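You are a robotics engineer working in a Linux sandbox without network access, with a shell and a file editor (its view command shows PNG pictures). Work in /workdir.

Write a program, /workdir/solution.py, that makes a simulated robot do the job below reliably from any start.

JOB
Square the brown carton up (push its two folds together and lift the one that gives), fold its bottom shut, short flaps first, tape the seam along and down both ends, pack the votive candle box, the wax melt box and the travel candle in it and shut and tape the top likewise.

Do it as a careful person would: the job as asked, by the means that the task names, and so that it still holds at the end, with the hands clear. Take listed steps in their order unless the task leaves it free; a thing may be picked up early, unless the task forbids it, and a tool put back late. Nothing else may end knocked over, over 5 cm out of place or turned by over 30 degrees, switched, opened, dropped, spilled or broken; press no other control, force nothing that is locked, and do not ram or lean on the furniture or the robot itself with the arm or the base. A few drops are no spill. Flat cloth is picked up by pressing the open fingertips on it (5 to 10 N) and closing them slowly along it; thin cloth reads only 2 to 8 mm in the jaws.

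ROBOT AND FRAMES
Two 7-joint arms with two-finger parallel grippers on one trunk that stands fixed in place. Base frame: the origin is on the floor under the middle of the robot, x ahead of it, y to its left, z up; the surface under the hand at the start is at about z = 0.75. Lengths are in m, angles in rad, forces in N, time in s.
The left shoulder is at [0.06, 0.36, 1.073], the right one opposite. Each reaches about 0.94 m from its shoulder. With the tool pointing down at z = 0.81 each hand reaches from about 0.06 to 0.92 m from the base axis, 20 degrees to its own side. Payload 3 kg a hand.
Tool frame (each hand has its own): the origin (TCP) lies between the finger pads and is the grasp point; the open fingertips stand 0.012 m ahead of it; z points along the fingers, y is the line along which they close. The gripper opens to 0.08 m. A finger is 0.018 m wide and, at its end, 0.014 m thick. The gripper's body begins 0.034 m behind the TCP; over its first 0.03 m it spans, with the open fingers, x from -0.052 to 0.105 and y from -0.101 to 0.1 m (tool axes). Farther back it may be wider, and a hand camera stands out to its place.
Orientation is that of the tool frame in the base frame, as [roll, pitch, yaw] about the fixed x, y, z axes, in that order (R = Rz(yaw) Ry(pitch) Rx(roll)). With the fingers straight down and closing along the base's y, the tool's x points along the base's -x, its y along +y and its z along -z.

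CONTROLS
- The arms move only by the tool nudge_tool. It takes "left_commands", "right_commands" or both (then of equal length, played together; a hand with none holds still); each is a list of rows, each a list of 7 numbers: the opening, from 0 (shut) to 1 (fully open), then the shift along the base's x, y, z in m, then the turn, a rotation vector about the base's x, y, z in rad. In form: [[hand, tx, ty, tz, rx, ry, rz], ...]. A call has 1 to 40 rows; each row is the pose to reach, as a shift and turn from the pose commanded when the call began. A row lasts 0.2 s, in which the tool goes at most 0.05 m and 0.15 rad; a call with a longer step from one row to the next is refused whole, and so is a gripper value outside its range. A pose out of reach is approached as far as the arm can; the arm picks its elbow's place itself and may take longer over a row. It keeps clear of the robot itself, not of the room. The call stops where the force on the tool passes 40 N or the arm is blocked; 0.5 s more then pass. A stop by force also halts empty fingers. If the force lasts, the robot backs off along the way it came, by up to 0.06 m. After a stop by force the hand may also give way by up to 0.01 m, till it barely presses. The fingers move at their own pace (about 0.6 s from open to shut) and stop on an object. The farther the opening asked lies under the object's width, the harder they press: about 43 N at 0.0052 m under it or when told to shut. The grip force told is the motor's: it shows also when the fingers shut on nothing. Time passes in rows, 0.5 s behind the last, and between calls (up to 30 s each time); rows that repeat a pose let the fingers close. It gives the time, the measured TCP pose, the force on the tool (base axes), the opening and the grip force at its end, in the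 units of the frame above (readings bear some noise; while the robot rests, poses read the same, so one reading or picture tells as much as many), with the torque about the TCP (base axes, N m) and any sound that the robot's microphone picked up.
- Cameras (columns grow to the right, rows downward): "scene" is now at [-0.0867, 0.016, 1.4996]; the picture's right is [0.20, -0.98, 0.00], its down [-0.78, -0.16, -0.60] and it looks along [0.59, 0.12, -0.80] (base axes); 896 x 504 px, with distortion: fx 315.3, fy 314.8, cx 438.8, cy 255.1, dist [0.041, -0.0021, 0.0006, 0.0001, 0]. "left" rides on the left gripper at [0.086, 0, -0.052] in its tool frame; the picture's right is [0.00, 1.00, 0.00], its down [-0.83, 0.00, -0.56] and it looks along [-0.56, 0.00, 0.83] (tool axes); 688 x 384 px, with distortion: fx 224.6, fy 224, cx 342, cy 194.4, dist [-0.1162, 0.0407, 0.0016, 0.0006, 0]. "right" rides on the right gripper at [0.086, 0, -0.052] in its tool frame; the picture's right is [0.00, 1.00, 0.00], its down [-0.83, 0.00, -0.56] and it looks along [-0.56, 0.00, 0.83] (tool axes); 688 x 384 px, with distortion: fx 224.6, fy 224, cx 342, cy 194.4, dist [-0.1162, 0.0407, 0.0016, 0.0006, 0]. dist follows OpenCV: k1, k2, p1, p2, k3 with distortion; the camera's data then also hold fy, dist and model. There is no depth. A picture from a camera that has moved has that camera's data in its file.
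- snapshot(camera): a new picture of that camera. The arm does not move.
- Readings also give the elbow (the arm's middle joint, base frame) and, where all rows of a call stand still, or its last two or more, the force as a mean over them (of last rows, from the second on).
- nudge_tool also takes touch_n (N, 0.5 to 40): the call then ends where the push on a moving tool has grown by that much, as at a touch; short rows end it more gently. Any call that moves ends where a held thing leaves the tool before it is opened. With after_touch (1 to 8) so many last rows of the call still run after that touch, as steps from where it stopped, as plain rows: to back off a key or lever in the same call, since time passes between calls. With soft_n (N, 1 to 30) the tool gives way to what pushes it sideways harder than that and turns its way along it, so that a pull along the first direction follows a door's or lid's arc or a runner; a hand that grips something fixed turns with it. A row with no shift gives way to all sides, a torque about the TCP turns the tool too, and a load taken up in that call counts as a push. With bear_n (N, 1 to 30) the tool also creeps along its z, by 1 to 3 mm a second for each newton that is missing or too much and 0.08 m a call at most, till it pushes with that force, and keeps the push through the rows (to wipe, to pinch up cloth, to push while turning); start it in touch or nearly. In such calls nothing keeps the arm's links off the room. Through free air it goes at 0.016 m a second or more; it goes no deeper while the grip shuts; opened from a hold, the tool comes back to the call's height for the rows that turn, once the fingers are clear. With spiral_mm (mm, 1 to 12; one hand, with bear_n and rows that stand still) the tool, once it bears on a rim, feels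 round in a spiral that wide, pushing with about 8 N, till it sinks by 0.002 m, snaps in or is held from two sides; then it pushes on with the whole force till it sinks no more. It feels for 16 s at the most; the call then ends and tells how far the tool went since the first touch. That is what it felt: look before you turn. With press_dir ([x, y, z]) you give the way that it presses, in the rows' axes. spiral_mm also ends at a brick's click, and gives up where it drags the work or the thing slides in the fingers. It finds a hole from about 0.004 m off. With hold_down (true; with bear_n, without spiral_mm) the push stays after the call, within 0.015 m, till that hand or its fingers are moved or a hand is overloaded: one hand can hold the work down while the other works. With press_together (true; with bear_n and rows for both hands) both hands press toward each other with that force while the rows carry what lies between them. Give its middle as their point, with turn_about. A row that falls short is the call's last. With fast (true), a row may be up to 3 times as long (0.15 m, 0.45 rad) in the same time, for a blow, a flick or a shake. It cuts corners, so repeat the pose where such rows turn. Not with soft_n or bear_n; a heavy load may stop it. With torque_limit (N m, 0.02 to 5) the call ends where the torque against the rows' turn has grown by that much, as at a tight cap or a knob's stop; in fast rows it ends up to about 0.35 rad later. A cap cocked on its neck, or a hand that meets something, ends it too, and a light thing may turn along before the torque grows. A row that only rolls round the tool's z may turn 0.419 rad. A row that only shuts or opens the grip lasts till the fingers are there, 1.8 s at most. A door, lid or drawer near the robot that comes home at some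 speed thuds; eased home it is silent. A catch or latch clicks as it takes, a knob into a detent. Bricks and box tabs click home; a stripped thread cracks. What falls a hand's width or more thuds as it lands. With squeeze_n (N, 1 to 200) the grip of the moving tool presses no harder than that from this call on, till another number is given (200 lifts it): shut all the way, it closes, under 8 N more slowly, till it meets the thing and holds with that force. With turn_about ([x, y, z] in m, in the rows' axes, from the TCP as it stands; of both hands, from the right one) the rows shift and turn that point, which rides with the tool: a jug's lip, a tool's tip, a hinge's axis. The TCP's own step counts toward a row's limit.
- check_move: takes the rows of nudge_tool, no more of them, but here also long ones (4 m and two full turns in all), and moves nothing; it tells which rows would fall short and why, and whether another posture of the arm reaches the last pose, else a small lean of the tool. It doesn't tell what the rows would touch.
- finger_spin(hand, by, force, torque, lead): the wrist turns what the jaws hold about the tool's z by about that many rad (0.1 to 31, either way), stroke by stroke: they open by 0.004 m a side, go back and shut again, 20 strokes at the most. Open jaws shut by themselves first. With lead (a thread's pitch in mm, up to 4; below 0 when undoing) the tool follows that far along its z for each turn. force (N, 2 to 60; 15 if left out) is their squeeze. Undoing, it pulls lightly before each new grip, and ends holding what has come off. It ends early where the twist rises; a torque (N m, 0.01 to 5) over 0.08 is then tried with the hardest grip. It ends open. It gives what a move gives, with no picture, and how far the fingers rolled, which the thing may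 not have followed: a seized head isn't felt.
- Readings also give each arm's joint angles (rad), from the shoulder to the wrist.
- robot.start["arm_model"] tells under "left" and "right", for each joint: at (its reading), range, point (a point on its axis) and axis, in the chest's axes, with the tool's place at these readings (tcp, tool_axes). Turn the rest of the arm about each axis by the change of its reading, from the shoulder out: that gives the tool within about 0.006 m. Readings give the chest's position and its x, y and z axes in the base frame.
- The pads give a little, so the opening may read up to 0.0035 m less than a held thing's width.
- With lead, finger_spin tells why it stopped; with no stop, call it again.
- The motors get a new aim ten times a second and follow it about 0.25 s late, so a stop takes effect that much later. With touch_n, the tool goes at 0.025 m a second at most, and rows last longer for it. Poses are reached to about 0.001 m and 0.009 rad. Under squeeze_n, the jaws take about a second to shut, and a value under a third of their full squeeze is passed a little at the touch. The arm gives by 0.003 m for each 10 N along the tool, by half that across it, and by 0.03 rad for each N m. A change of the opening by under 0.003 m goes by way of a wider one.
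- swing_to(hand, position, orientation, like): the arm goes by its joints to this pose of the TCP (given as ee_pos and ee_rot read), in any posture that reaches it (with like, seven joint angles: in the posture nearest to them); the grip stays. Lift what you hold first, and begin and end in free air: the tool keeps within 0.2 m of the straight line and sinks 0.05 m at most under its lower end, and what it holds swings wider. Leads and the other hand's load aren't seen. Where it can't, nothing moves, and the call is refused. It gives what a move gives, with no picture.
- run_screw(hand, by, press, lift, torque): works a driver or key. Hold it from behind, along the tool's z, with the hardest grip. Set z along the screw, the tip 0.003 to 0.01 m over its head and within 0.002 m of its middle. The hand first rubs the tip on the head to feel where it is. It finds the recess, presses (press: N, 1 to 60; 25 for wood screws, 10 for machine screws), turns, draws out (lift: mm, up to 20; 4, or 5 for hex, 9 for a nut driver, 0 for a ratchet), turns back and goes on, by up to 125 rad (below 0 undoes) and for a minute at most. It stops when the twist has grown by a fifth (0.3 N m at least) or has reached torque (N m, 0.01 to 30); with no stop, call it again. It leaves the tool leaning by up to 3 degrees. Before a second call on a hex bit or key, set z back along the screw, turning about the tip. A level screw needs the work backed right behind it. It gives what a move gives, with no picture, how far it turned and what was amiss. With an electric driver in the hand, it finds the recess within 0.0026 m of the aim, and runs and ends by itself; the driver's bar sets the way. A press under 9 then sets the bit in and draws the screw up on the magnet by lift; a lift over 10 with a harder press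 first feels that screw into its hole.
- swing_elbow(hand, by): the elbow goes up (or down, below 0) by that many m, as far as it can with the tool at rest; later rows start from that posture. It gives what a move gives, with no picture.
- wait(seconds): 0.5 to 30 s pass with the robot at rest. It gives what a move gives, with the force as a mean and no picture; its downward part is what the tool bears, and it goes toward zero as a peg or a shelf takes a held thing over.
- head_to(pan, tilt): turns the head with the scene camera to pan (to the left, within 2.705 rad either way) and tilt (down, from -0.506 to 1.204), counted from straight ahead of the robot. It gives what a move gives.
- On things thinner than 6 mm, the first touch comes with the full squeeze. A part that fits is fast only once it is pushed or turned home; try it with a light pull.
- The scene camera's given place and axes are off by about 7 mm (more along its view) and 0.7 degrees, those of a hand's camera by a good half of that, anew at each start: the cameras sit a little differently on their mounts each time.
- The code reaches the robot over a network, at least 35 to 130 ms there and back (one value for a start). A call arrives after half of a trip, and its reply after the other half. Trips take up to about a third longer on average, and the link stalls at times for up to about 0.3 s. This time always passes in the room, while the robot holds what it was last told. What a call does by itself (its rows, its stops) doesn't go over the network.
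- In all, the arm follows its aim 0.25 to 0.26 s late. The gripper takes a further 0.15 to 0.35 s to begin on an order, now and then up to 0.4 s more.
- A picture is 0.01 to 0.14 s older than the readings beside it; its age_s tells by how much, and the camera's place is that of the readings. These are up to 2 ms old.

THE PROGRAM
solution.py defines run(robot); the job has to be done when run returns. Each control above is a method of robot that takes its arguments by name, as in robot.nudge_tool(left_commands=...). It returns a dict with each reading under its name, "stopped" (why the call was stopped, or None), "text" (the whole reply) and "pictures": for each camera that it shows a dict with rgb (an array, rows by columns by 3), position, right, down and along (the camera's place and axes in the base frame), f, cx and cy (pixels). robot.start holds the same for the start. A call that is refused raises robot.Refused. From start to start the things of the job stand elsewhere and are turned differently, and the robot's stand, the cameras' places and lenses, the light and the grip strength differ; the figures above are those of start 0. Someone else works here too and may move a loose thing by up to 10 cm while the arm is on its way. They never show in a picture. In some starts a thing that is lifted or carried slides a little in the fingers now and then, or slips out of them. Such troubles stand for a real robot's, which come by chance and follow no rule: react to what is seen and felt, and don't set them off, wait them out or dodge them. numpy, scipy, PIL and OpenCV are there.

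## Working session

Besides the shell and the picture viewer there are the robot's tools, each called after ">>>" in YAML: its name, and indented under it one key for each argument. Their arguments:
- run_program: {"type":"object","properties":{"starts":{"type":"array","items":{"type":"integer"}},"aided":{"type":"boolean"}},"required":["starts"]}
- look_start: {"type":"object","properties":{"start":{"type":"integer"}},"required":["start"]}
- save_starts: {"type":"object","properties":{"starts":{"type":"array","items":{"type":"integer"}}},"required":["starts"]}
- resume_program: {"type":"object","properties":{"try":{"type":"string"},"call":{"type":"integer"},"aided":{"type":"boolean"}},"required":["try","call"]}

Start 0 reads:
t: 0.0
left_ee_pos: [0.3692, 0.3823, 1.0836]
left_ee_rot: [-3.141, 0.0, 3.142]
left_contact_force: [-0.3, -0.6, 1.0]
left_torque: [0.01, 0.01, -0.01]
left_grip_width: 0.0799
left_grip_force: 0.1
left_joint angles: [-0.047, -0.787, -0.023, 2.733, -0.017, 1.197, -0.056]
left_elbow: [-0.1049, 0.3547, 1.3546]
right_ee_pos: [0.5276, 0.0158, 0.9888]
right_ee_rot: [3.141, 0.0, -3.142]
right_contact_force: [-0.2, 0.7, 0.6]
right_torque: [0.0, -0.01, 0.0]
right_grip_width: 0.08
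right_grip_force: 0.0
right_joint angles: [0.6, 0.241, 0.08, 1.974, -0.024, 0.927, 0.693]
right_elbow: [0.1831, -0.2674, 1.3639]
chest position: [0.0, -0.0, 1.0729]
chest axes: [[1.0, 0.0, 0.0], [0.0, 1.0, 0.0], [0.0, 0.0, 1.0]]
head pan, tilt: [0.204, 0.927]
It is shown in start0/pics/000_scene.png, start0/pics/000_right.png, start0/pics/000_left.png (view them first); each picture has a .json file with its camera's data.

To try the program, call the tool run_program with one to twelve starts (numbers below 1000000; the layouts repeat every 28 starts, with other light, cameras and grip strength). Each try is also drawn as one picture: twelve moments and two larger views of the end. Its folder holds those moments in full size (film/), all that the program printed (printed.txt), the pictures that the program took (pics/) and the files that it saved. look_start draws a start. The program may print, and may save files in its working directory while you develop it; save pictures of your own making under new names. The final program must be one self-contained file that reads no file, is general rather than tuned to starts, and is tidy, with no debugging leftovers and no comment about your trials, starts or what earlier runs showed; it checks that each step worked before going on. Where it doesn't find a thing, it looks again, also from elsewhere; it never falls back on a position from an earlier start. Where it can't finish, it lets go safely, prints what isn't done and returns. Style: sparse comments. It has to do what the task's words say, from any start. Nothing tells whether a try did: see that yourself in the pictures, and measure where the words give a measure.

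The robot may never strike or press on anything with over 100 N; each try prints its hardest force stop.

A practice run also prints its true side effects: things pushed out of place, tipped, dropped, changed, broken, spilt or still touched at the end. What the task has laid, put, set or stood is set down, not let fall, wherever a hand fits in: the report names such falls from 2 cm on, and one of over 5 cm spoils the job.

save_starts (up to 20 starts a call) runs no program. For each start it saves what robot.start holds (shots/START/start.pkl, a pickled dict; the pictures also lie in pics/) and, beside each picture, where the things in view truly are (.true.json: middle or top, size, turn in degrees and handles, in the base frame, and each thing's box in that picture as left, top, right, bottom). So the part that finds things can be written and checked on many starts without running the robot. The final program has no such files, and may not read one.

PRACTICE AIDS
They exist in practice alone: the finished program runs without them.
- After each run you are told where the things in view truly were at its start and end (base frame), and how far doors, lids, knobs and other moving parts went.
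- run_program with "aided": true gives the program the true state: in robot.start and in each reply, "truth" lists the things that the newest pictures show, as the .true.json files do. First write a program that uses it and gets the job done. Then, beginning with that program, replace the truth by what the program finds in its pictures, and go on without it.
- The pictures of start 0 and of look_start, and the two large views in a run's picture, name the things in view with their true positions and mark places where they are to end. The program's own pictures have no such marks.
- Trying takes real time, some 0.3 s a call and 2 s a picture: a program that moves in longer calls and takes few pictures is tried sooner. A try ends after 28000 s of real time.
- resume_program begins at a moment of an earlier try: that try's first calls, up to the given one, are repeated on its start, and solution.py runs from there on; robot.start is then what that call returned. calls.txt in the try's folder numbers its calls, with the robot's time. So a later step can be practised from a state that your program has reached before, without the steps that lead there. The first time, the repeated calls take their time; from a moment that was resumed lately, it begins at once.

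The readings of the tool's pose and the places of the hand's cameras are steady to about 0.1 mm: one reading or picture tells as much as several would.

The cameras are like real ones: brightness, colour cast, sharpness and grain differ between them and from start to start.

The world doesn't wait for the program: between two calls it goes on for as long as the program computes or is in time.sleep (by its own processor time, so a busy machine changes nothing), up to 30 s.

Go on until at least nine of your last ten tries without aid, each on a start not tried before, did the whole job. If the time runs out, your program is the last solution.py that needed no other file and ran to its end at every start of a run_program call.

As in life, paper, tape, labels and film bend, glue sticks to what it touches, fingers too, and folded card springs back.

```bash
cd /workdir; ls -laR . | head -50; nproc; free -g; python3 -c "import sys; print(sys.version)"; pip list 2>/dev/null | head -80
```

```text
.:
total 16
drwxr-xr-x  4 agent agent 4096 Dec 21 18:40 .
drwxr-xr-x 22 root  root  4096 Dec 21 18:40 ..
drwxr-xr-x  2 agent agent 4096 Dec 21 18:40 pics
drwxr-xr-x  3 agent agent 4096 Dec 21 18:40 start0

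./pics:
total 8
drwxr-xr-x 2 agent agent 4096 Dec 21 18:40 .
drwxr-xr-x 4 agent agent 4096 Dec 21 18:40 ..

./start0:
total 12
drwxr-xr-x 3 agent agent 4096 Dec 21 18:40 .
drwxr-xr-x 4 agent agent 4096 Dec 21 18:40 ..
drwxr-xr-x 2 agent agent 4096 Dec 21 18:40 pics

./start0/pics:
total 1256
drwxr-xr-x 2 agent agent   4096 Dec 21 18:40 .
drwxr-xr-x 3 agent agent   4096 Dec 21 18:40 ..
-rw-r--r-- 1 agent agent    271 Jan  1  1970 000_left.json
-rw-r--r-- 1 agent agent 320150 Jan  1  1970 000_left.png
-rw-r--r-- 1 agent agent    274 Jan  1  1970 000_right.json
-rw-r--r-- 1 agent agent 361127 Jan  1  1970 000_right.png
-rw-r--r-- 1 agent agent    274 Jan  1  1970 000_scene.json
-rw-r--r-- 1 agent agent 573564 Jan  1  1970 000_scene.png
2
               total        used        free      shared  buff/cache   available
Mem:               3           0           3           0           0           3
Swap:              0           0           0
3.13.15 (main, Aug  5 2026, 12:25:43) [GCC 15.3.0]
```

View /workdir/start0/pics/000_scene.png

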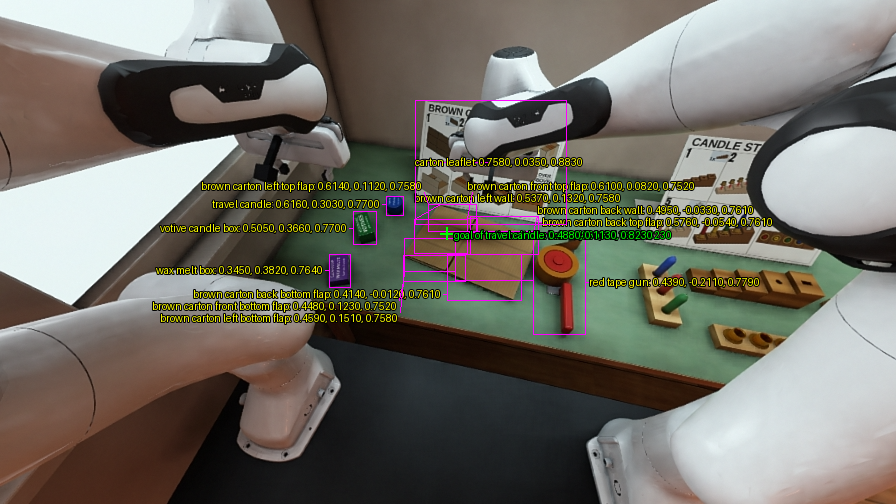

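View /workdir/start0/pics/000_right.png

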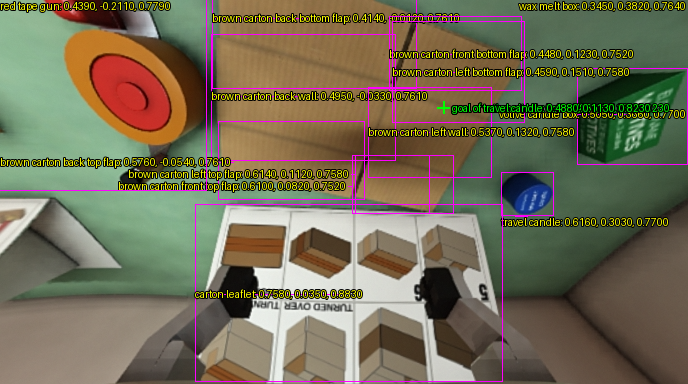

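View /workdir/start0/pics/000_left.png

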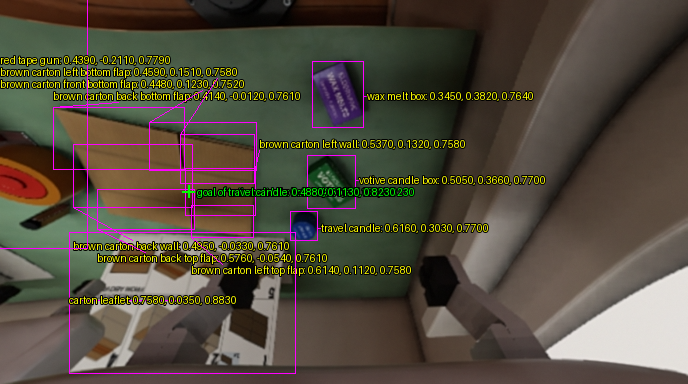

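>>> save_starts:
  starts: [0,1,2,3,4,5,6,7,8,9,10,11,12,13,14,15,16,17,18,19]

```text
shots/0: start.pkl, pics/000_scene.true.json, pics/000_right.true.json, pics/000_left.true.json
shots/1: start.pkl, pics/000_scene.true.json, pics/000_right.true.json, pics/000_left.true.json
shots/2: start.pkl, pics/000_scene.true.json, pics/000_right.true.json, pics/000_left.true.json
shots/3: start.pkl, pics/000_scene.true.json, pics/000_right.true.json, pics/000_left.true.json
shots/4: start.pkl, pics/000_scene.true.json, pics/000_right.true.json, pics/000_left.true.json
shots/5: start.pkl, pics/000_scene.true.json, pics/000_right.true.json, pics/000_left.true.json
shots/6: start.pkl, pics/000_scene.true.json, pics/000_right.true.json, pics/000_left.true.json
shots/7: start.pkl, pics/000_scene.true.json, pics/000_right.true.json, pics/000_left.true.json
shots/8: start.pkl, pics/000_scene.true.json, pics/000_right.true.json, pics/000_left.true.json
shots/9: start.pkl, pics/000_scene.true.json, pics/000_right.true.json, pics/000_left.true.json
shots/10: start.pkl, pics/000_scene.true.json, pics/000_right.true.json, pics/000_left.true.json
shots/11: start.pkl, pics/000_scene.true.json, pics/000_right.true.json, pics/000_left.true.json
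shots/12: start.pkl, pics/000_scene.true.json, pics/000_right.true.json, pics/000_left.true.json
shots/13: start.pkl, pics/000_scene.true.json, pics/000_right.true.json, pics/000_left.true.json
shots/14: start.pkl, pics/000_scene.true.json, pics/000_right.true.json, pics/000_left.true.json
shots/15: start.pkl, pics/000_scene.true.json, pics/000_right.true.json, pics/000_left.true.json
shots/16: start.pkl, pics/000_scene.true.json, pics/000_right.true.json, pics/000_left.true.json
shots/17: start.pkl, pics/000_scene.true.json, pics/000_right.true.json, pics/000_left.true.json
shots/18: start.pkl, pics/000_scene.true.json, pics/000_right.true.json, pics/000_left.true.json
shots/19: start.pkl, pics/000_scene.true.json, pics/000_right.true.json, pics/000_left.true.json
```

```bash
cd /workdir; cat start0/pics/*.json; python3 -c "
import numpy, scipy, cv2, PIL
print(numpy.__version__, scipy.__version__, cv2.__version__, PIL.__version__)
"; python3 -c "import matplotlib" ; python3 -c "import mujoco"; which gcc g++
```

```text
{"position": [0.283, 0.3832, 1.1353], "right": [-0.001, 1.0, 0.0001], "down": [0.8268, 0.0008, 0.5625], "along": [0.5625, 0.0006, -0.8268], "f": 224.6, "cx": 342.0, "cy": 194.4, "fy": 224.0, "dist": [-0.1162, 0.0407, 0.0016, 0.0006, 0], "model": "radial", "age_s": 0.115}{"position": [0.4415, 0.0167, 1.0402], "right": [-0.0012, 1.0, -0.0001], "down": [0.8267, 0.0009, 0.5625], "along": [0.5625, 0.0007, -0.8267], "f": 224.6, "cx": 342.0, "cy": 194.4, "fy": 224.0, "dist": [-0.1162, 0.0407, 0.0016, 0.0006, 0], "model": "radial", "age_s": 0.097}{"position": [-0.0867, 0.016, 1.4996], "right": [0.202, -0.9794, 0.0], "down": [-0.7828, -0.1614, -0.6009], "along": [0.5886, 0.1214, -0.7993], "f": 315.3, "cx": 438.8, "cy": 255.1, "fy": 314.8, "dist": [0.041, -0.0021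, 0.0006, 0.0001, 0], "model": "radial", "age_s": 0.099}2.3.5 1.16.1 4.12.0 12.3.0Traceback (most recent call last):
  File "<string>", line 1, in <module>
    import matplotlib
ModuleNotFoundError: No module named 'matplotlib'
which: no gcc in (/usr/local/sbin:/usr/local/bin:/usr/sbin:/usr/bin:/sbin:/bin)
which: no g++ in (/usr/local/sbin:/usr/local/bin:/usr/sbin:/usr/bin:/sbin:/bin)
```

>>> save_starts:
  starts: [20,21,22,23,24,25,26,27]

```text
shots/20: start.pkl, pics/000_scene.true.json, pics/000_right.true.json, pics/000_left.true.json
shots/21: start.pkl, pics/000_scene.true.json, pics/000_right.true.json, pics/000_left.true.json
shots/22: start.pkl, pics/000_scene.true.json, pics/000_right.true.json, pics/000_left.true.json
shots/23: start.pkl, pics/000_scene.true.json, pics/000_right.true.json, pics/000_left.true.json
shots/24: start.pkl, pics/000_scene.true.json, pics/000_right.true.json, pics/000_left.true.json
shots/25: start.pkl, pics/000_scene.true.json, pics/000_right.true.json, pics/000_left.true.json
shots/26: start.pkl, pics/000_scene.true.json, pics/000_right.true.json, pics/000_left.true.json
shots/27: start.pkl, pics/000_scene.true.json, pics/000_right.true.json, pics/000_left.true.json
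```

```bash
cd /workdir; ls -R shots/0; python3 -c "
import pickle, json
s=pickle.load(open('shots/0/start.pkl','rb'))
for k,v in s.items():
    if k=='pictures':
        for c,p in v.items(): print(c,{kk:(vv if kk!='rgb' else vv.shape) for kk,vv in p.items()})
    else: print(k,':',v)
"; cat shots/0/pics/000_scene.true.json
```

```text
shots/0:
pics
start.pkl

shots/0/pics:
000_left.json
000_left.png
000_left.true.json
000_right.json
000_right.png
000_right.true.json
000_scene.json
000_scene.png
000_scene.true.json
stopped : None
text : t: 0.0
left_ee_pos: [0.3692, 0.3823, 1.0836]
left_ee_rot: [-3.141, 0.0, 3.142]
left_contact_force: [-0.3, -0.6, 1.0]
left_torque: [0.01, 0.01, -0.01]
left_grip_width: 0.0799
left_grip_force: 0.1
left_joint angles: [-0.047, -0.787, -0.023, 2.733, -0.017, 1.197, -0.056]
left_elbow: [-0.1049, 0.3547, 1.3546]
right_ee_pos: [0.5276, 0.0158, 0.9888]
right_ee_rot: [3.141, 0.0, -3.142]
right_contact_force: [-0.2, 0.7, 0.6]
right_torque: [0.0, -0.01, 0.0]
right_grip_width: 0.08
right_grip_force: 0.0
right_joint angles: [0.6, 0.241, 0.08, 1.974, -0.024, 0.927, 0.693]
right_elbow: [0.1831, -0.2674, 1.3639]
chest position: [0.0, -0.0, 1.0729]
chest axes: [[1.0, 0.0, 0.0], [0.0, 1.0, 0.0], [0.0, 0.0, 1.0]]
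head pan, tilt: [0.204, 0.927]
t : 0.0
left_ee_pos : [0.3692, 0.3823, 1.0836]
left_ee_rot : [-3.141, 0.0, 3.142]
left_contact_force : [-0.3, -0.6, 1.0]
left_torque : [0.01, 0.01, -0.01]
left_grip_width : 0.0799
left_grip_force : 0.1
left_joint angles : [-0.047, -0.787, -0.023, 2.733, -0.017, 1.197, -0.056]
left_elbow : [-0.1049, 0.3547, 1.3546]
right_ee_pos : [0.5276, 0.0158, 0.9888]
right_ee_rot : [3.141, 0.0, -3.142]
right_contact_force : [-0.2, 0.7, 0.6]
right_torque : [0.0, -0.01, 0.0]
right_grip_width : 0.08
right_grip_force : 0.0
right_joint angles : [0.6, 0.241, 0.08, 1.974, -0.024, 0.927, 0.693]
right_elbow : [0.1831, -0.2674, 1.3639]
chest position : [0.0, -0.0, 1.0729]
chest axes : [[1.0, 0.0, 0.0], [0.0, 1.0, 0.0], [0.0, 0.0, 1.0]]
head pan, tilt : [0.204, 0.927]
scene {'position': array([-0.0867,  0.016 ,  1.4996]), 'right': array([ 0.202 , -0.9794,  0.    ]), 'down': array([-0.7828, -0.1614, -0.6009]), 'along': array([ 0.5886,  0.1214, -0.7993]), 'f': 315.3, 'cx': 438.8, 'cy': 255.1, 'fy': 314.8, 'dist': array([ 0.041 , -0.0021,  0.0006,  0.0001,  0.    ]), 'model': 'radial', 'age_s': 0.099, 'rgb': (504, 896, 3)}
right {'position': array([0.4415, 0.0167, 1.0402]), 'right': array([-1.2e-03,  1.0e+00, -1.0e-04]), 'down': array([0.8267, 0.0009, 0.5625]), 'along': array([ 5.625e-01,  7.000e-04, -8.267e-01]), 'f': 224.6, 'cx': 342.0, 'cy': 194.4, 'fy': 224.0, 'dist': array([-0.1162,  0.0407,  0.0016,  0.0006,  0.    ]), 'model': 'radial', 'age_s': 0.097, 'rgb': (384, 688, 3)}
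left {'position': array([0.283 , 0.3832, 1.1353]), 'right': array([-1.e-03,  1.e+00,  1.e-04]), 'down': array([8.268e-01, 8.000e-04, 5.625e-01]), 'along': array([ 5.625e-01,  6.000e-04, -8.268e-01]), 'f': 224.6, 'cx': 342.0, 'cy': 194.4, 'fy': 224.0, 'dist': array([-0.1162,  0.0407,  0.0016,  0.0006,  0.    ]), 'model': 'radial', 'age_s': 0.115, 'rgb': (384, 688, 3)}
arm_model : {'left': {'at': [-0.04677, -0.78749, -0.02217, 2.73249, -0.01693, 1.19677, -0.0562], 'range': [[-2.86234, 2.86234], [-1.72788, 1.72788], [-2.86234, 2.86234], [0.10472, 3.03687], [-2.86234, 2.86234], [-0.57596, 3.12414], [-3.64774, 2.07694]], 'point': [[0.06, 0.36, 0.0], [0.06, 0.36, 0.0], [-0.1637, 0.3495, 0.223], [-0.1056, 0.3541, 0.2814], [0.2813, 0.3773, 0.2178], [0.2813, 0.3773, 0.2178], [0.3691, 0.3822, 0.1108]], 'axis': [[0.0, 0.0, -1.0], [-0.0468, 0.9989, 0.0], [0.7079, 0.0332, -0.7056], [-0.0624, 0.9979, -0.0157], [-0.9293, -0.0524, 0.3655], [-0.0563, 0.9984, 0.0], [0.0001, 0.0, 1.0]], 'slides': [False, False, False, False, False, False, False], 'tcp': [0.3691, 0.3822, 0.0108], 'tool_axes': [[-1.0, -0.0001, 0.0001], [-0.0001, 1.0, 0.0], [-0.0001, 0.0, -1.0]]}, 'right': {'at': [0.59987, 0.24086, 0.08116, 1.97467, -0.02409, 0.92694, 0.69307], 'range': [[-2.86234, 2.86234], [-1.72788, 1.72788], [-2.86234, 2.86234], [0.10472, 3.03687], [-2.86234, 2.86234], [-0.57596, 3.12414], [-3.64774, 2.07694]], 'point': [[0.06, -0.36, 0.0], [0.06, -0.36, 0.0], [0.1222, -0.3175, 0.3069], [0.1844, -0.2669, 0.2873], [0.46, -0.0405, 0.1228], [0.46, -0.0405, 0.1228], [0.5277, 0.0157, 0.0158]], 'axis': [[0.0, 0.0, 1.0], [-0.5645, 0.8254, 0.0], [0.1969, 0.1346, 0.9711], [-0.6276, 0.7783, 0.0193], [0.6153, 0.511, -0.6002], [-0.6389, 0.7693, 0.0], [0.0, 0.0, -1.0]], 'slides': [False, False, False, False, False, False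, False], 'tcp': [0.5277, 0.0157, -0.0842], 'tool_axes': [[-1.0, -0.0001, 0.0], [-0.0001, 1.0, 0.0], [0.0, 0.0, -1.0]]}}
{"time_s": 0.0, "things": [{"name": "votive candle box", "centre": [0.505, 0.366, 0.77], "size": [0.09, 0.046, 0.04], "yaw": 33.0, "tilt": 0, "foot_top_z": [0.75, 0.79], "box": [353, 211, 376, 244]}, {"name": "brown carton inside", "top": [0.488, 0.113, 0.823], "size": [0.188, 0.128], "yaw": -104.0}, {"name": "wax melt box", "centre": [0.345, 0.382, 0.764], "size": [0.085, 0.05, 0.028], "yaw": 22.0, "tilt": 0, "foot_top_z": [0.75, 0.778], "box": [329, 254, 350, 287]}, {"name": "travel candle", "centre": [0.616, 0.303, 0.77], "size": [0.056, 0.056, 0.04], "yaw": -166.0, "tilt": 0, "foot_top_z": [0.75, 0.79], "box": [386, 196, 403, 215]}, {"name": "brown carton back wall", "centre": [0.495, -0.033, 0.761], "moves": "turns", "axis": [-0.97, 0.24, 0.0], "pivot": [0.47, -0.13, 0.759], "now": 178.0, "shut_open": [90.0, 0.0], "box": [455, 231, 533, 280]}, {"name": "brown carton back top flap", "centre": [0.576, -0.054, 0.761], "handles": [[0.603, -0.06, 0.761]], "moves": "turns", "axis": [0.24, 0.97, 0.0], "pivot": [0.542, -0.045, 0.761], "now": 0.0, "shut_open": [90.0, 0.0], "box": [470, 216, 538, 254]}, {"name": "brown carton back bottom flap", "centre": [0.414, -0.012, 0.761], "handles": [[0.379, -0.037, 0.761]], "moves": "turns", "axis": [-0.24, -0.97, 0.0], "pivot": [0.448, -0.021, 0.761], "now": 0.0, "shut_open": [90.0, 0.0], "box": [447, 254, 521, 300]}, {"name": "brown carton left wall", "centre": [0.537, 0.132, 0.758], "moves": "turns", "axis": [-0.97, 0.24, 0.0], "pivot": [0.519, 0.064, 0.759], "now": 2.0, "shut_open": [90.0, 0.0], "box": [414, 219, 467, 253]}, {"name": "brown carton front top flap", "centre": [0.61, 0.082, 0.752], "handles": [[0.637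, 0.075, 0.752]], "moves": "turns", "axis": [-0.24, -0.97, 0.0], "pivot": [0.576, 0.091, 0.752], "now": 0.0, "shut_open": [90.0, 0.0], "box": [467, 218, 477, 232]}, {"name": "brown carton left top flap", "centre": [0.614, 0.112, 0.758], "handles": [[0.64, 0.106, 0.758]], "moves": "turns", "axis": [0.24, 0.97, -0.03], "pivot": [0.579, 0.121, 0.758], "now": 0.0, "shut_open": [90.0, 0.0], "box": [428, 204, 476, 231]}, {"name": "brown carton front bottom flap", "centre": [0.448, 0.123, 0.752], "handles": [[0.429, 0.161, 0.752]], "moves": "turns", "axis": [0.24, 0.97, 0.0], "pivot": [0.482, 0.114, 0.752], "now": 0.0, "shut_open": [90.0, 0.0], "box": [403, 255, 465, 281]}, {"name": "carton leaflet", "centre": [0.758, 0.035, 0.883], "size": [0.42, 0.193, 0.265], "yaw": -92.0, "tilt": 0, "foot_top_z": [0.75, 1.015], "box": [415, 100, 566, 224]}, {"name": "brown carton left bottom flap", "centre": [0.459, 0.151, 0.758], "handles": [[0.427, 0.136, 0.759]], "moves": "turns", "axis": [-0.24, -0.97, 0.03], "pivot": [0.494, 0.143, 0.758], "now": 0.0, "shut_open": [90.0, 0.0], "box": [404, 238, 455, 271]}, {"name": "red tape gun", "centre": [0.439, -0.211, 0.779], "size": [0.307, 0.125, 0.058], "yaw": -1.0, "tilt": 0, "foot_top_z": [0.75, 0.808], "handles": [[0.345, -0.227, 0.779]], "box": [533, 232, 585, 334]}]}
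```

```bash
cd /workdir; mkdir -p v; cat > sheet.py <<'E'
import sys, cv2, numpy as np
def sheet(files, out, cols=3, scale=1.0, labels=None):
    ims=[cv2.imread(f) if isinstance(f,str) else f for f in files]
    h=max(i.shape[0] for i in ims); w=max(i.shape[1] for i in ims)
    rows=(len(ims)+cols-1)//cols
    S=np.zeros((rows*h,cols*w,3),np.uint8)
    for k,i in enumerate(ims):
        r,c=divmod(k,cols); S[r*h:r*h+i.shape[0],c*w:c*w+i.shape[1]]=i
        lab=labels[k] if labels else (files[k][-30:] if isinstance(files[k],str) else str(k))
        cv2.putText(S,lab,(c*w+4,r*h+18),0,0.55,(0,255,255),2)
    if scale!=1: S=cv2.resize(S,None,fx=scale,fy=scale,interpolation=cv2.INTER_AREA if scale<1 else cv2.INTER_CUBIC)
    cv2.imwrite(out,S)
if __name__=='__main__':
    sheet(sys.argv[4:],sys.argv[1],int(sys.argv[2]),float(sys.argv[3]))
E
python3 sheet.py v/a.png 3 0.75 shots/{0,1,2,3,4,5,6,7,8,9,10,11}/pics/000_scene.png
python3 - <<'E'
import json,pickle
for s in range(28):
    T={}
    for c in ('scene','left','right'):
        for t in json.load(open(f'shots/{s}/pics/000_{c}.true.json'))['things']: T[t['name']]=t
    st=pickle.load(open(f'shots/{s}/start.pkl','rb'))
    print(s, 'L',st['left_ee_pos'],'R',st['right_ee_pos'],st['chest position'],st['head pan, tilt'])
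    for n,t in T.items():
        if 'flap' in n: continue
        if 'wall' in n: print('    ',n,t['centre'],t['axis'],t['pivot'],t['now'])
        else: print('    ',n,t.get('centre',t.get('top')),t['size'],t['yaw'],t.get('handles',''))
    if s==9: break
E
```

```text
0 L [0.3692, 0.3823, 1.0836] R [0.5276, 0.0158, 0.9888] [0.0, -0.0, 1.0729] [0.204, 0.927]
     votive candle box [0.505, 0.366, 0.77] [0.09, 0.046, 0.04] 33.0 
     brown carton inside [0.488, 0.113, 0.823] [0.188, 0.128] -104.0 
     wax melt box [0.345, 0.382, 0.764] [0.085, 0.05, 0.028] 22.0 
     travel candle [0.616, 0.303, 0.77] [0.056, 0.056, 0.04] -166.0 
     brown carton back wall [0.495, -0.033, 0.761] [-0.97, 0.24, 0.0] [0.47, -0.13, 0.759] 178.0
     brown carton left wall [0.537, 0.132, 0.758] [-0.97, 0.24, 0.0] [0.519, 0.064, 0.759] 2.0
     carton leaflet [0.758, 0.035, 0.883] [0.42, 0.193, 0.265] -92.0 
     red tape gun [0.439, -0.211, 0.779] [0.307, 0.125, 0.058] -1.0 [[0.345, -0.227, 0.779]]
1 L [0.3482, 0.5019, 1.052] R [0.4074, 0.0525, 1.0861] [-0.0, 0.0001, 1.0731] [0.284, 0.857]
     brown carton [0.488, 0.174, 0.752] [0.2, 0.096, 0.004] -107.0 
     votive candle box [0.606, 0.507, 0.77] [0.09, 0.046, 0.04] -119.0 
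     brown carton inside [0.448, 0.187, 0.823] [0.188, 0.128] -107.0 
     wax melt box [0.657, 0.397, 0.764] [0.085, 0.05, 0.028] 9.0 
     travel candle [0.49, 0.347, 0.77] [0.056, 0.056, 0.04] -142.0 
     brown carton back wall [0.446, 0.04, 0.761] [-0.95, 0.3, 0.0] [0.416, -0.055, 0.759] 178.0
     brown carton left wall [0.497, 0.203, 0.758] [-0.95, 0.3, 0.0] [0.476, 0.136, 0.759] 2.0
     red tape gun [0.541, -0.163, 0.779] [0.307, 0.125, 0.058] -7.0 [[0.446, -0.168, 0.779]]
2 L [0.4057, 0.4244, 1.0132] R [0.4827, 0.049, 1.0273] [0.0, 0.0, 1.073] [0.248, 0.826]
     brown carton [0.464, 0.122, 0.752] [0.2, 0.096, 0.004] -76.0 
     votive candle box [0.482, 0.327, 0.77] [0.09, 0.046, 0.04] 9.0 
     brown carton inside [0.423, 0.112, 0.823] [0.188, 0.128] -76.0 
     wax melt box [0.617, 0.438, 0.764] [0.085, 0.05, 0.028] -42.0 
     travel candle [0.752, 0.474, 0.77] [0.056, 0.056, 0.04] -82.0 
     brown carton back wall [0.498, -0.014, 0.761] [-0.97, -0.24, 0.0] [0.522, -0.111, 0.759] 178.0
     brown carton left wall [0.457, 0.151, 0.758] [-0.97, -0.24, 0.0] [0.474, 0.083, 0.759] 2.0
     red tape gun [0.591, -0.153, 0.779] [0.307, 0.125, 0.058] 8.0 [[0.501, -0.183, 0.779]]
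3 L [0.5487, 0.0931, 1.0898] R [0.5335, -0.3687, 1.0896] [-0.0, 0.0001, 1.0729] [-0.288, 0.74]
     votive candle box [0.69, -0.083, 0.77] [0.09, 0.046, 0.04] 49.0 
     brown carton inside [0.652, -0.237, 0.823] [0.188, 0.128] -149.0 
     wax melt box [0.84, -0.074, 0.764] [0.085, 0.05, 0.028] -21.0 
     travel candle [0.868, -0.179, 0.77] [0.056, 0.056, 0.04] -136.0 
     brown carton back wall [0.554, -0.345, 0.761] [-0.51, 0.86, 0.0] [0.468, -0.396, 0.759] 178.0
     brown carton left wall [0.7, -0.258, 0.758] [-0.51, 0.86, 0.0] [0.64, -0.294, 0.759] 2.0
     carton leaflet [0.867, -0.469, 0.883] [0.42, 0.193, 0.265] -120.0 
     red tape gun [0.467, -0.668, 0.779] [0.307, 0.125, 0.058] -48.0 [[0.392, -0.61, 0.779]]
4 L [0.3482, 0.4229, 1.0402] R [0.4083, 0.0405, 1.0618] [-0.0, 0.0001, 1.073] [0.405, 0.77]
     brown carton [0.587, 0.207, 0.752] [0.2, 0.096, 0.004] 8.0 
     votive candle box [0.61, 0.389, 0.77] [0.09, 0.046, 0.04] 157.0 
     brown carton inside [0.593, 0.165, 0.823] [0.188, 0.128] 8.0 
     wax melt box [0.5, 0.371, 0.764] [0.085, 0.05, 0.028] -123.0 
     travel candle [0.832, 0.422, 0.77] [0.056, 0.056, 0.04] -133.0 
     brown carton left wall [0.557, 0.202, 0.758] [0.14, -0.99, 0.0] [0.627, 0.212, 0.759] 2.0
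     red tape gun [0.662, -0.098, 0.779] [0.307, 0.125, 0.058] -3.0 [[0.568, -0.11, 0.779]]
5 L [0.3398, 0.445, 1.089] R [0.532, 0.0226, 1.0254] [0.0001, -0.0, 1.0729] [0.6, 0.918]
     votive candle box [0.44, 0.51, 0.77] [0.09, 0.046, 0.04] 68.0 
     brown carton inside [0.458, 0.238, 0.823] [0.188, 0.128] -113.0 
     wax melt box [0.334, 0.348, 0.764] [0.085, 0.05, 0.028] 91.0 
     travel candle [0.552, 0.426, 0.77] [0.056, 0.056, 0.04] 35.0 
     brown carton back wall [0.443, 0.093, 0.761] [-0.92, 0.39, 0.0] [0.405, 0.001, 0.759] 178.0
     red tape gun [0.451, -0.164, 0.779] [0.307, 0.125, 0.058] 11.0 [[0.362, -0.198, 0.779]]
     brown carton left wall [0.509, 0.25, 0.758] [-0.92, 0.39, 0.0] [0.482, 0.185, 0.759] 2.0
     carton leaflet [0.806, 0.164, 0.883] [0.42, 0.193, 0.265] -95.0 
6 L [0.3814, 0.4035, 1.088] R [0.4839, 0.0313, 1.0236] [-0.0001, -0.0001, 1.073] [0.422, 0.838]
     votive candle box [0.42, 0.435, 0.77] [0.09, 0.046, 0.04] -66.0 
     brown carton inside [0.554, 0.168, 0.823] [0.188, 0.128] -129.0 
     wax melt box [0.602, 0.33, 0.764] [0.085, 0.05, 0.028] 1.0 
     travel candle [0.53, 0.424, 0.77] [0.056, 0.056, 0.04] -40.0 
     brown carton back wall [0.498, 0.033, 0.761] [-0.77, 0.63, 0.0] [0.435, -0.045, 0.759] 178.0
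     brown carton left wall [0.606, 0.165, 0.758] [-0.77, 0.63, 0.0] [0.562, 0.11, 0.759] 2.0
     red tape gun [0.521, -0.21, 0.779] [0.307, 0.125, 0.058] 14.0 [[0.435, -0.249, 0.779]]
     carton leaflet [0.848, 0.18, 0.883] [0.42, 0.193, 0.265] -83.0 
7 L [0.3654, 0.4239, 1.0448] R [0.4849, 0.012, 1.0492] [-0.0, 0.0, 1.0731] [0.288, 0.852]
     brown carton [0.476, 0.155, 0.752] [0.2, 0.096, 0.004] -85.0 
     votive candle box [0.67, 0.336, 0.77] [0.09, 0.046, 0.04] 17.0 
     brown carton inside [0.434, 0.151, 0.823] [0.188, 0.128] -85.0 
     wax melt box [0.447, 0.321, 0.764] [0.085, 0.05, 0.028] 153.0 
     travel candle [0.531, 0.444, 0.77] [0.056, 0.056, 0.04] 160.0 
     brown carton back wall [0.488, 0.015, 0.761] [-1.0, -0.08, 0.0] [0.496, -0.084, 0.759] 178.0
     brown carton left wall [0.474, 0.185, 0.758] [-1.0, -0.08, 0.0] [0.48, 0.115, 0.759] 2.0
     red tape gun [0.655, -0.218, 0.779] [0.307, 0.125, 0.058] 0.0 [[0.561, -0.235, 0.779]]
     carton leaflet [0.834, 0.085, 0.883] [0.42, 0.193, 0.265] -90.0 
8 L [0.4578, 0.4119, 1.09] R [0.6409, -0.0133, 0.9954] [-0.0, -0.0, 1.073] [0.379, 0.757]
     votive candle box [0.524, 0.444, 0.77] [0.09, 0.046, 0.04] -107.0 
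     brown carton inside [0.643, 0.209, 0.823] [0.188, 0.128] -121.0 
     wax melt box [0.766, 0.359, 0.764] [0.085, 0.05, 0.028] 40.0 
     travel candle [0.729, 0.481, 0.77] [0.056, 0.056, 0.04] -144.0 
     brown carton back wall [0.608, 0.067, 0.761] [-0.86, 0.51, 0.0] [0.557, -0.019, 0.759] 178.0
     red tape gun [0.659, -0.163, 0.779] [0.307, 0.125, 0.058] 5.0 [[0.567, -0.188, 0.779]]
     brown carton left wall [0.695, 0.213, 0.758] [-0.86, 0.51, 0.0] [0.659, 0.153, 0.759] 2.0
     carton leaflet [0.969, 0.14, 0.883] [0.42, 0.193, 0.265] -90.0 
     advent candle [0.595, -0.415, 0.808] [0.02, 0.02, 0.1] 90.0 
9 L [0.3882, 0.4032, 1.0352] R [0.478, 0.0833, 1.0619] [-0.0001, 0.0, 1.0729] [0.389, 0.86]
     brown carton [0.44, 0.16, 0.752] [0.2, 0.096, 0.004] -90.0 
     votive candle box [0.43, 0.395, 0.77] [0.09, 0.046, 0.04] 58.0 
     brown carton inside [0.398, 0.16, 0.823] [0.188, 0.128] -90.0 
     wax melt box [0.338, 0.453, 0.764] [0.085, 0.05, 0.028] 93.0 
     travel candle [0.626, 0.402, 0.77] [0.056, 0.056, 0.04] 110.0 
     brown carton back wall [0.44, 0.02, 0.761] [-1.0, 0.0, 0.0] [0.44, -0.08, 0.759] 178.0
     brown carton left wall [0.44, 0.19, 0.758] [-1.0, 0.0, 0.0] [0.44, 0.12, 0.759] 2.0
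     carton leaflet [0.769, 0.09, 0.883] [0.42, 0.193, 0.265] -90.0 
     red tape gun [0.459, -0.213, 0.779] [0.307, 0.125, 0.058] 5.0 [[0.367, -0.238, 0.779]]
```

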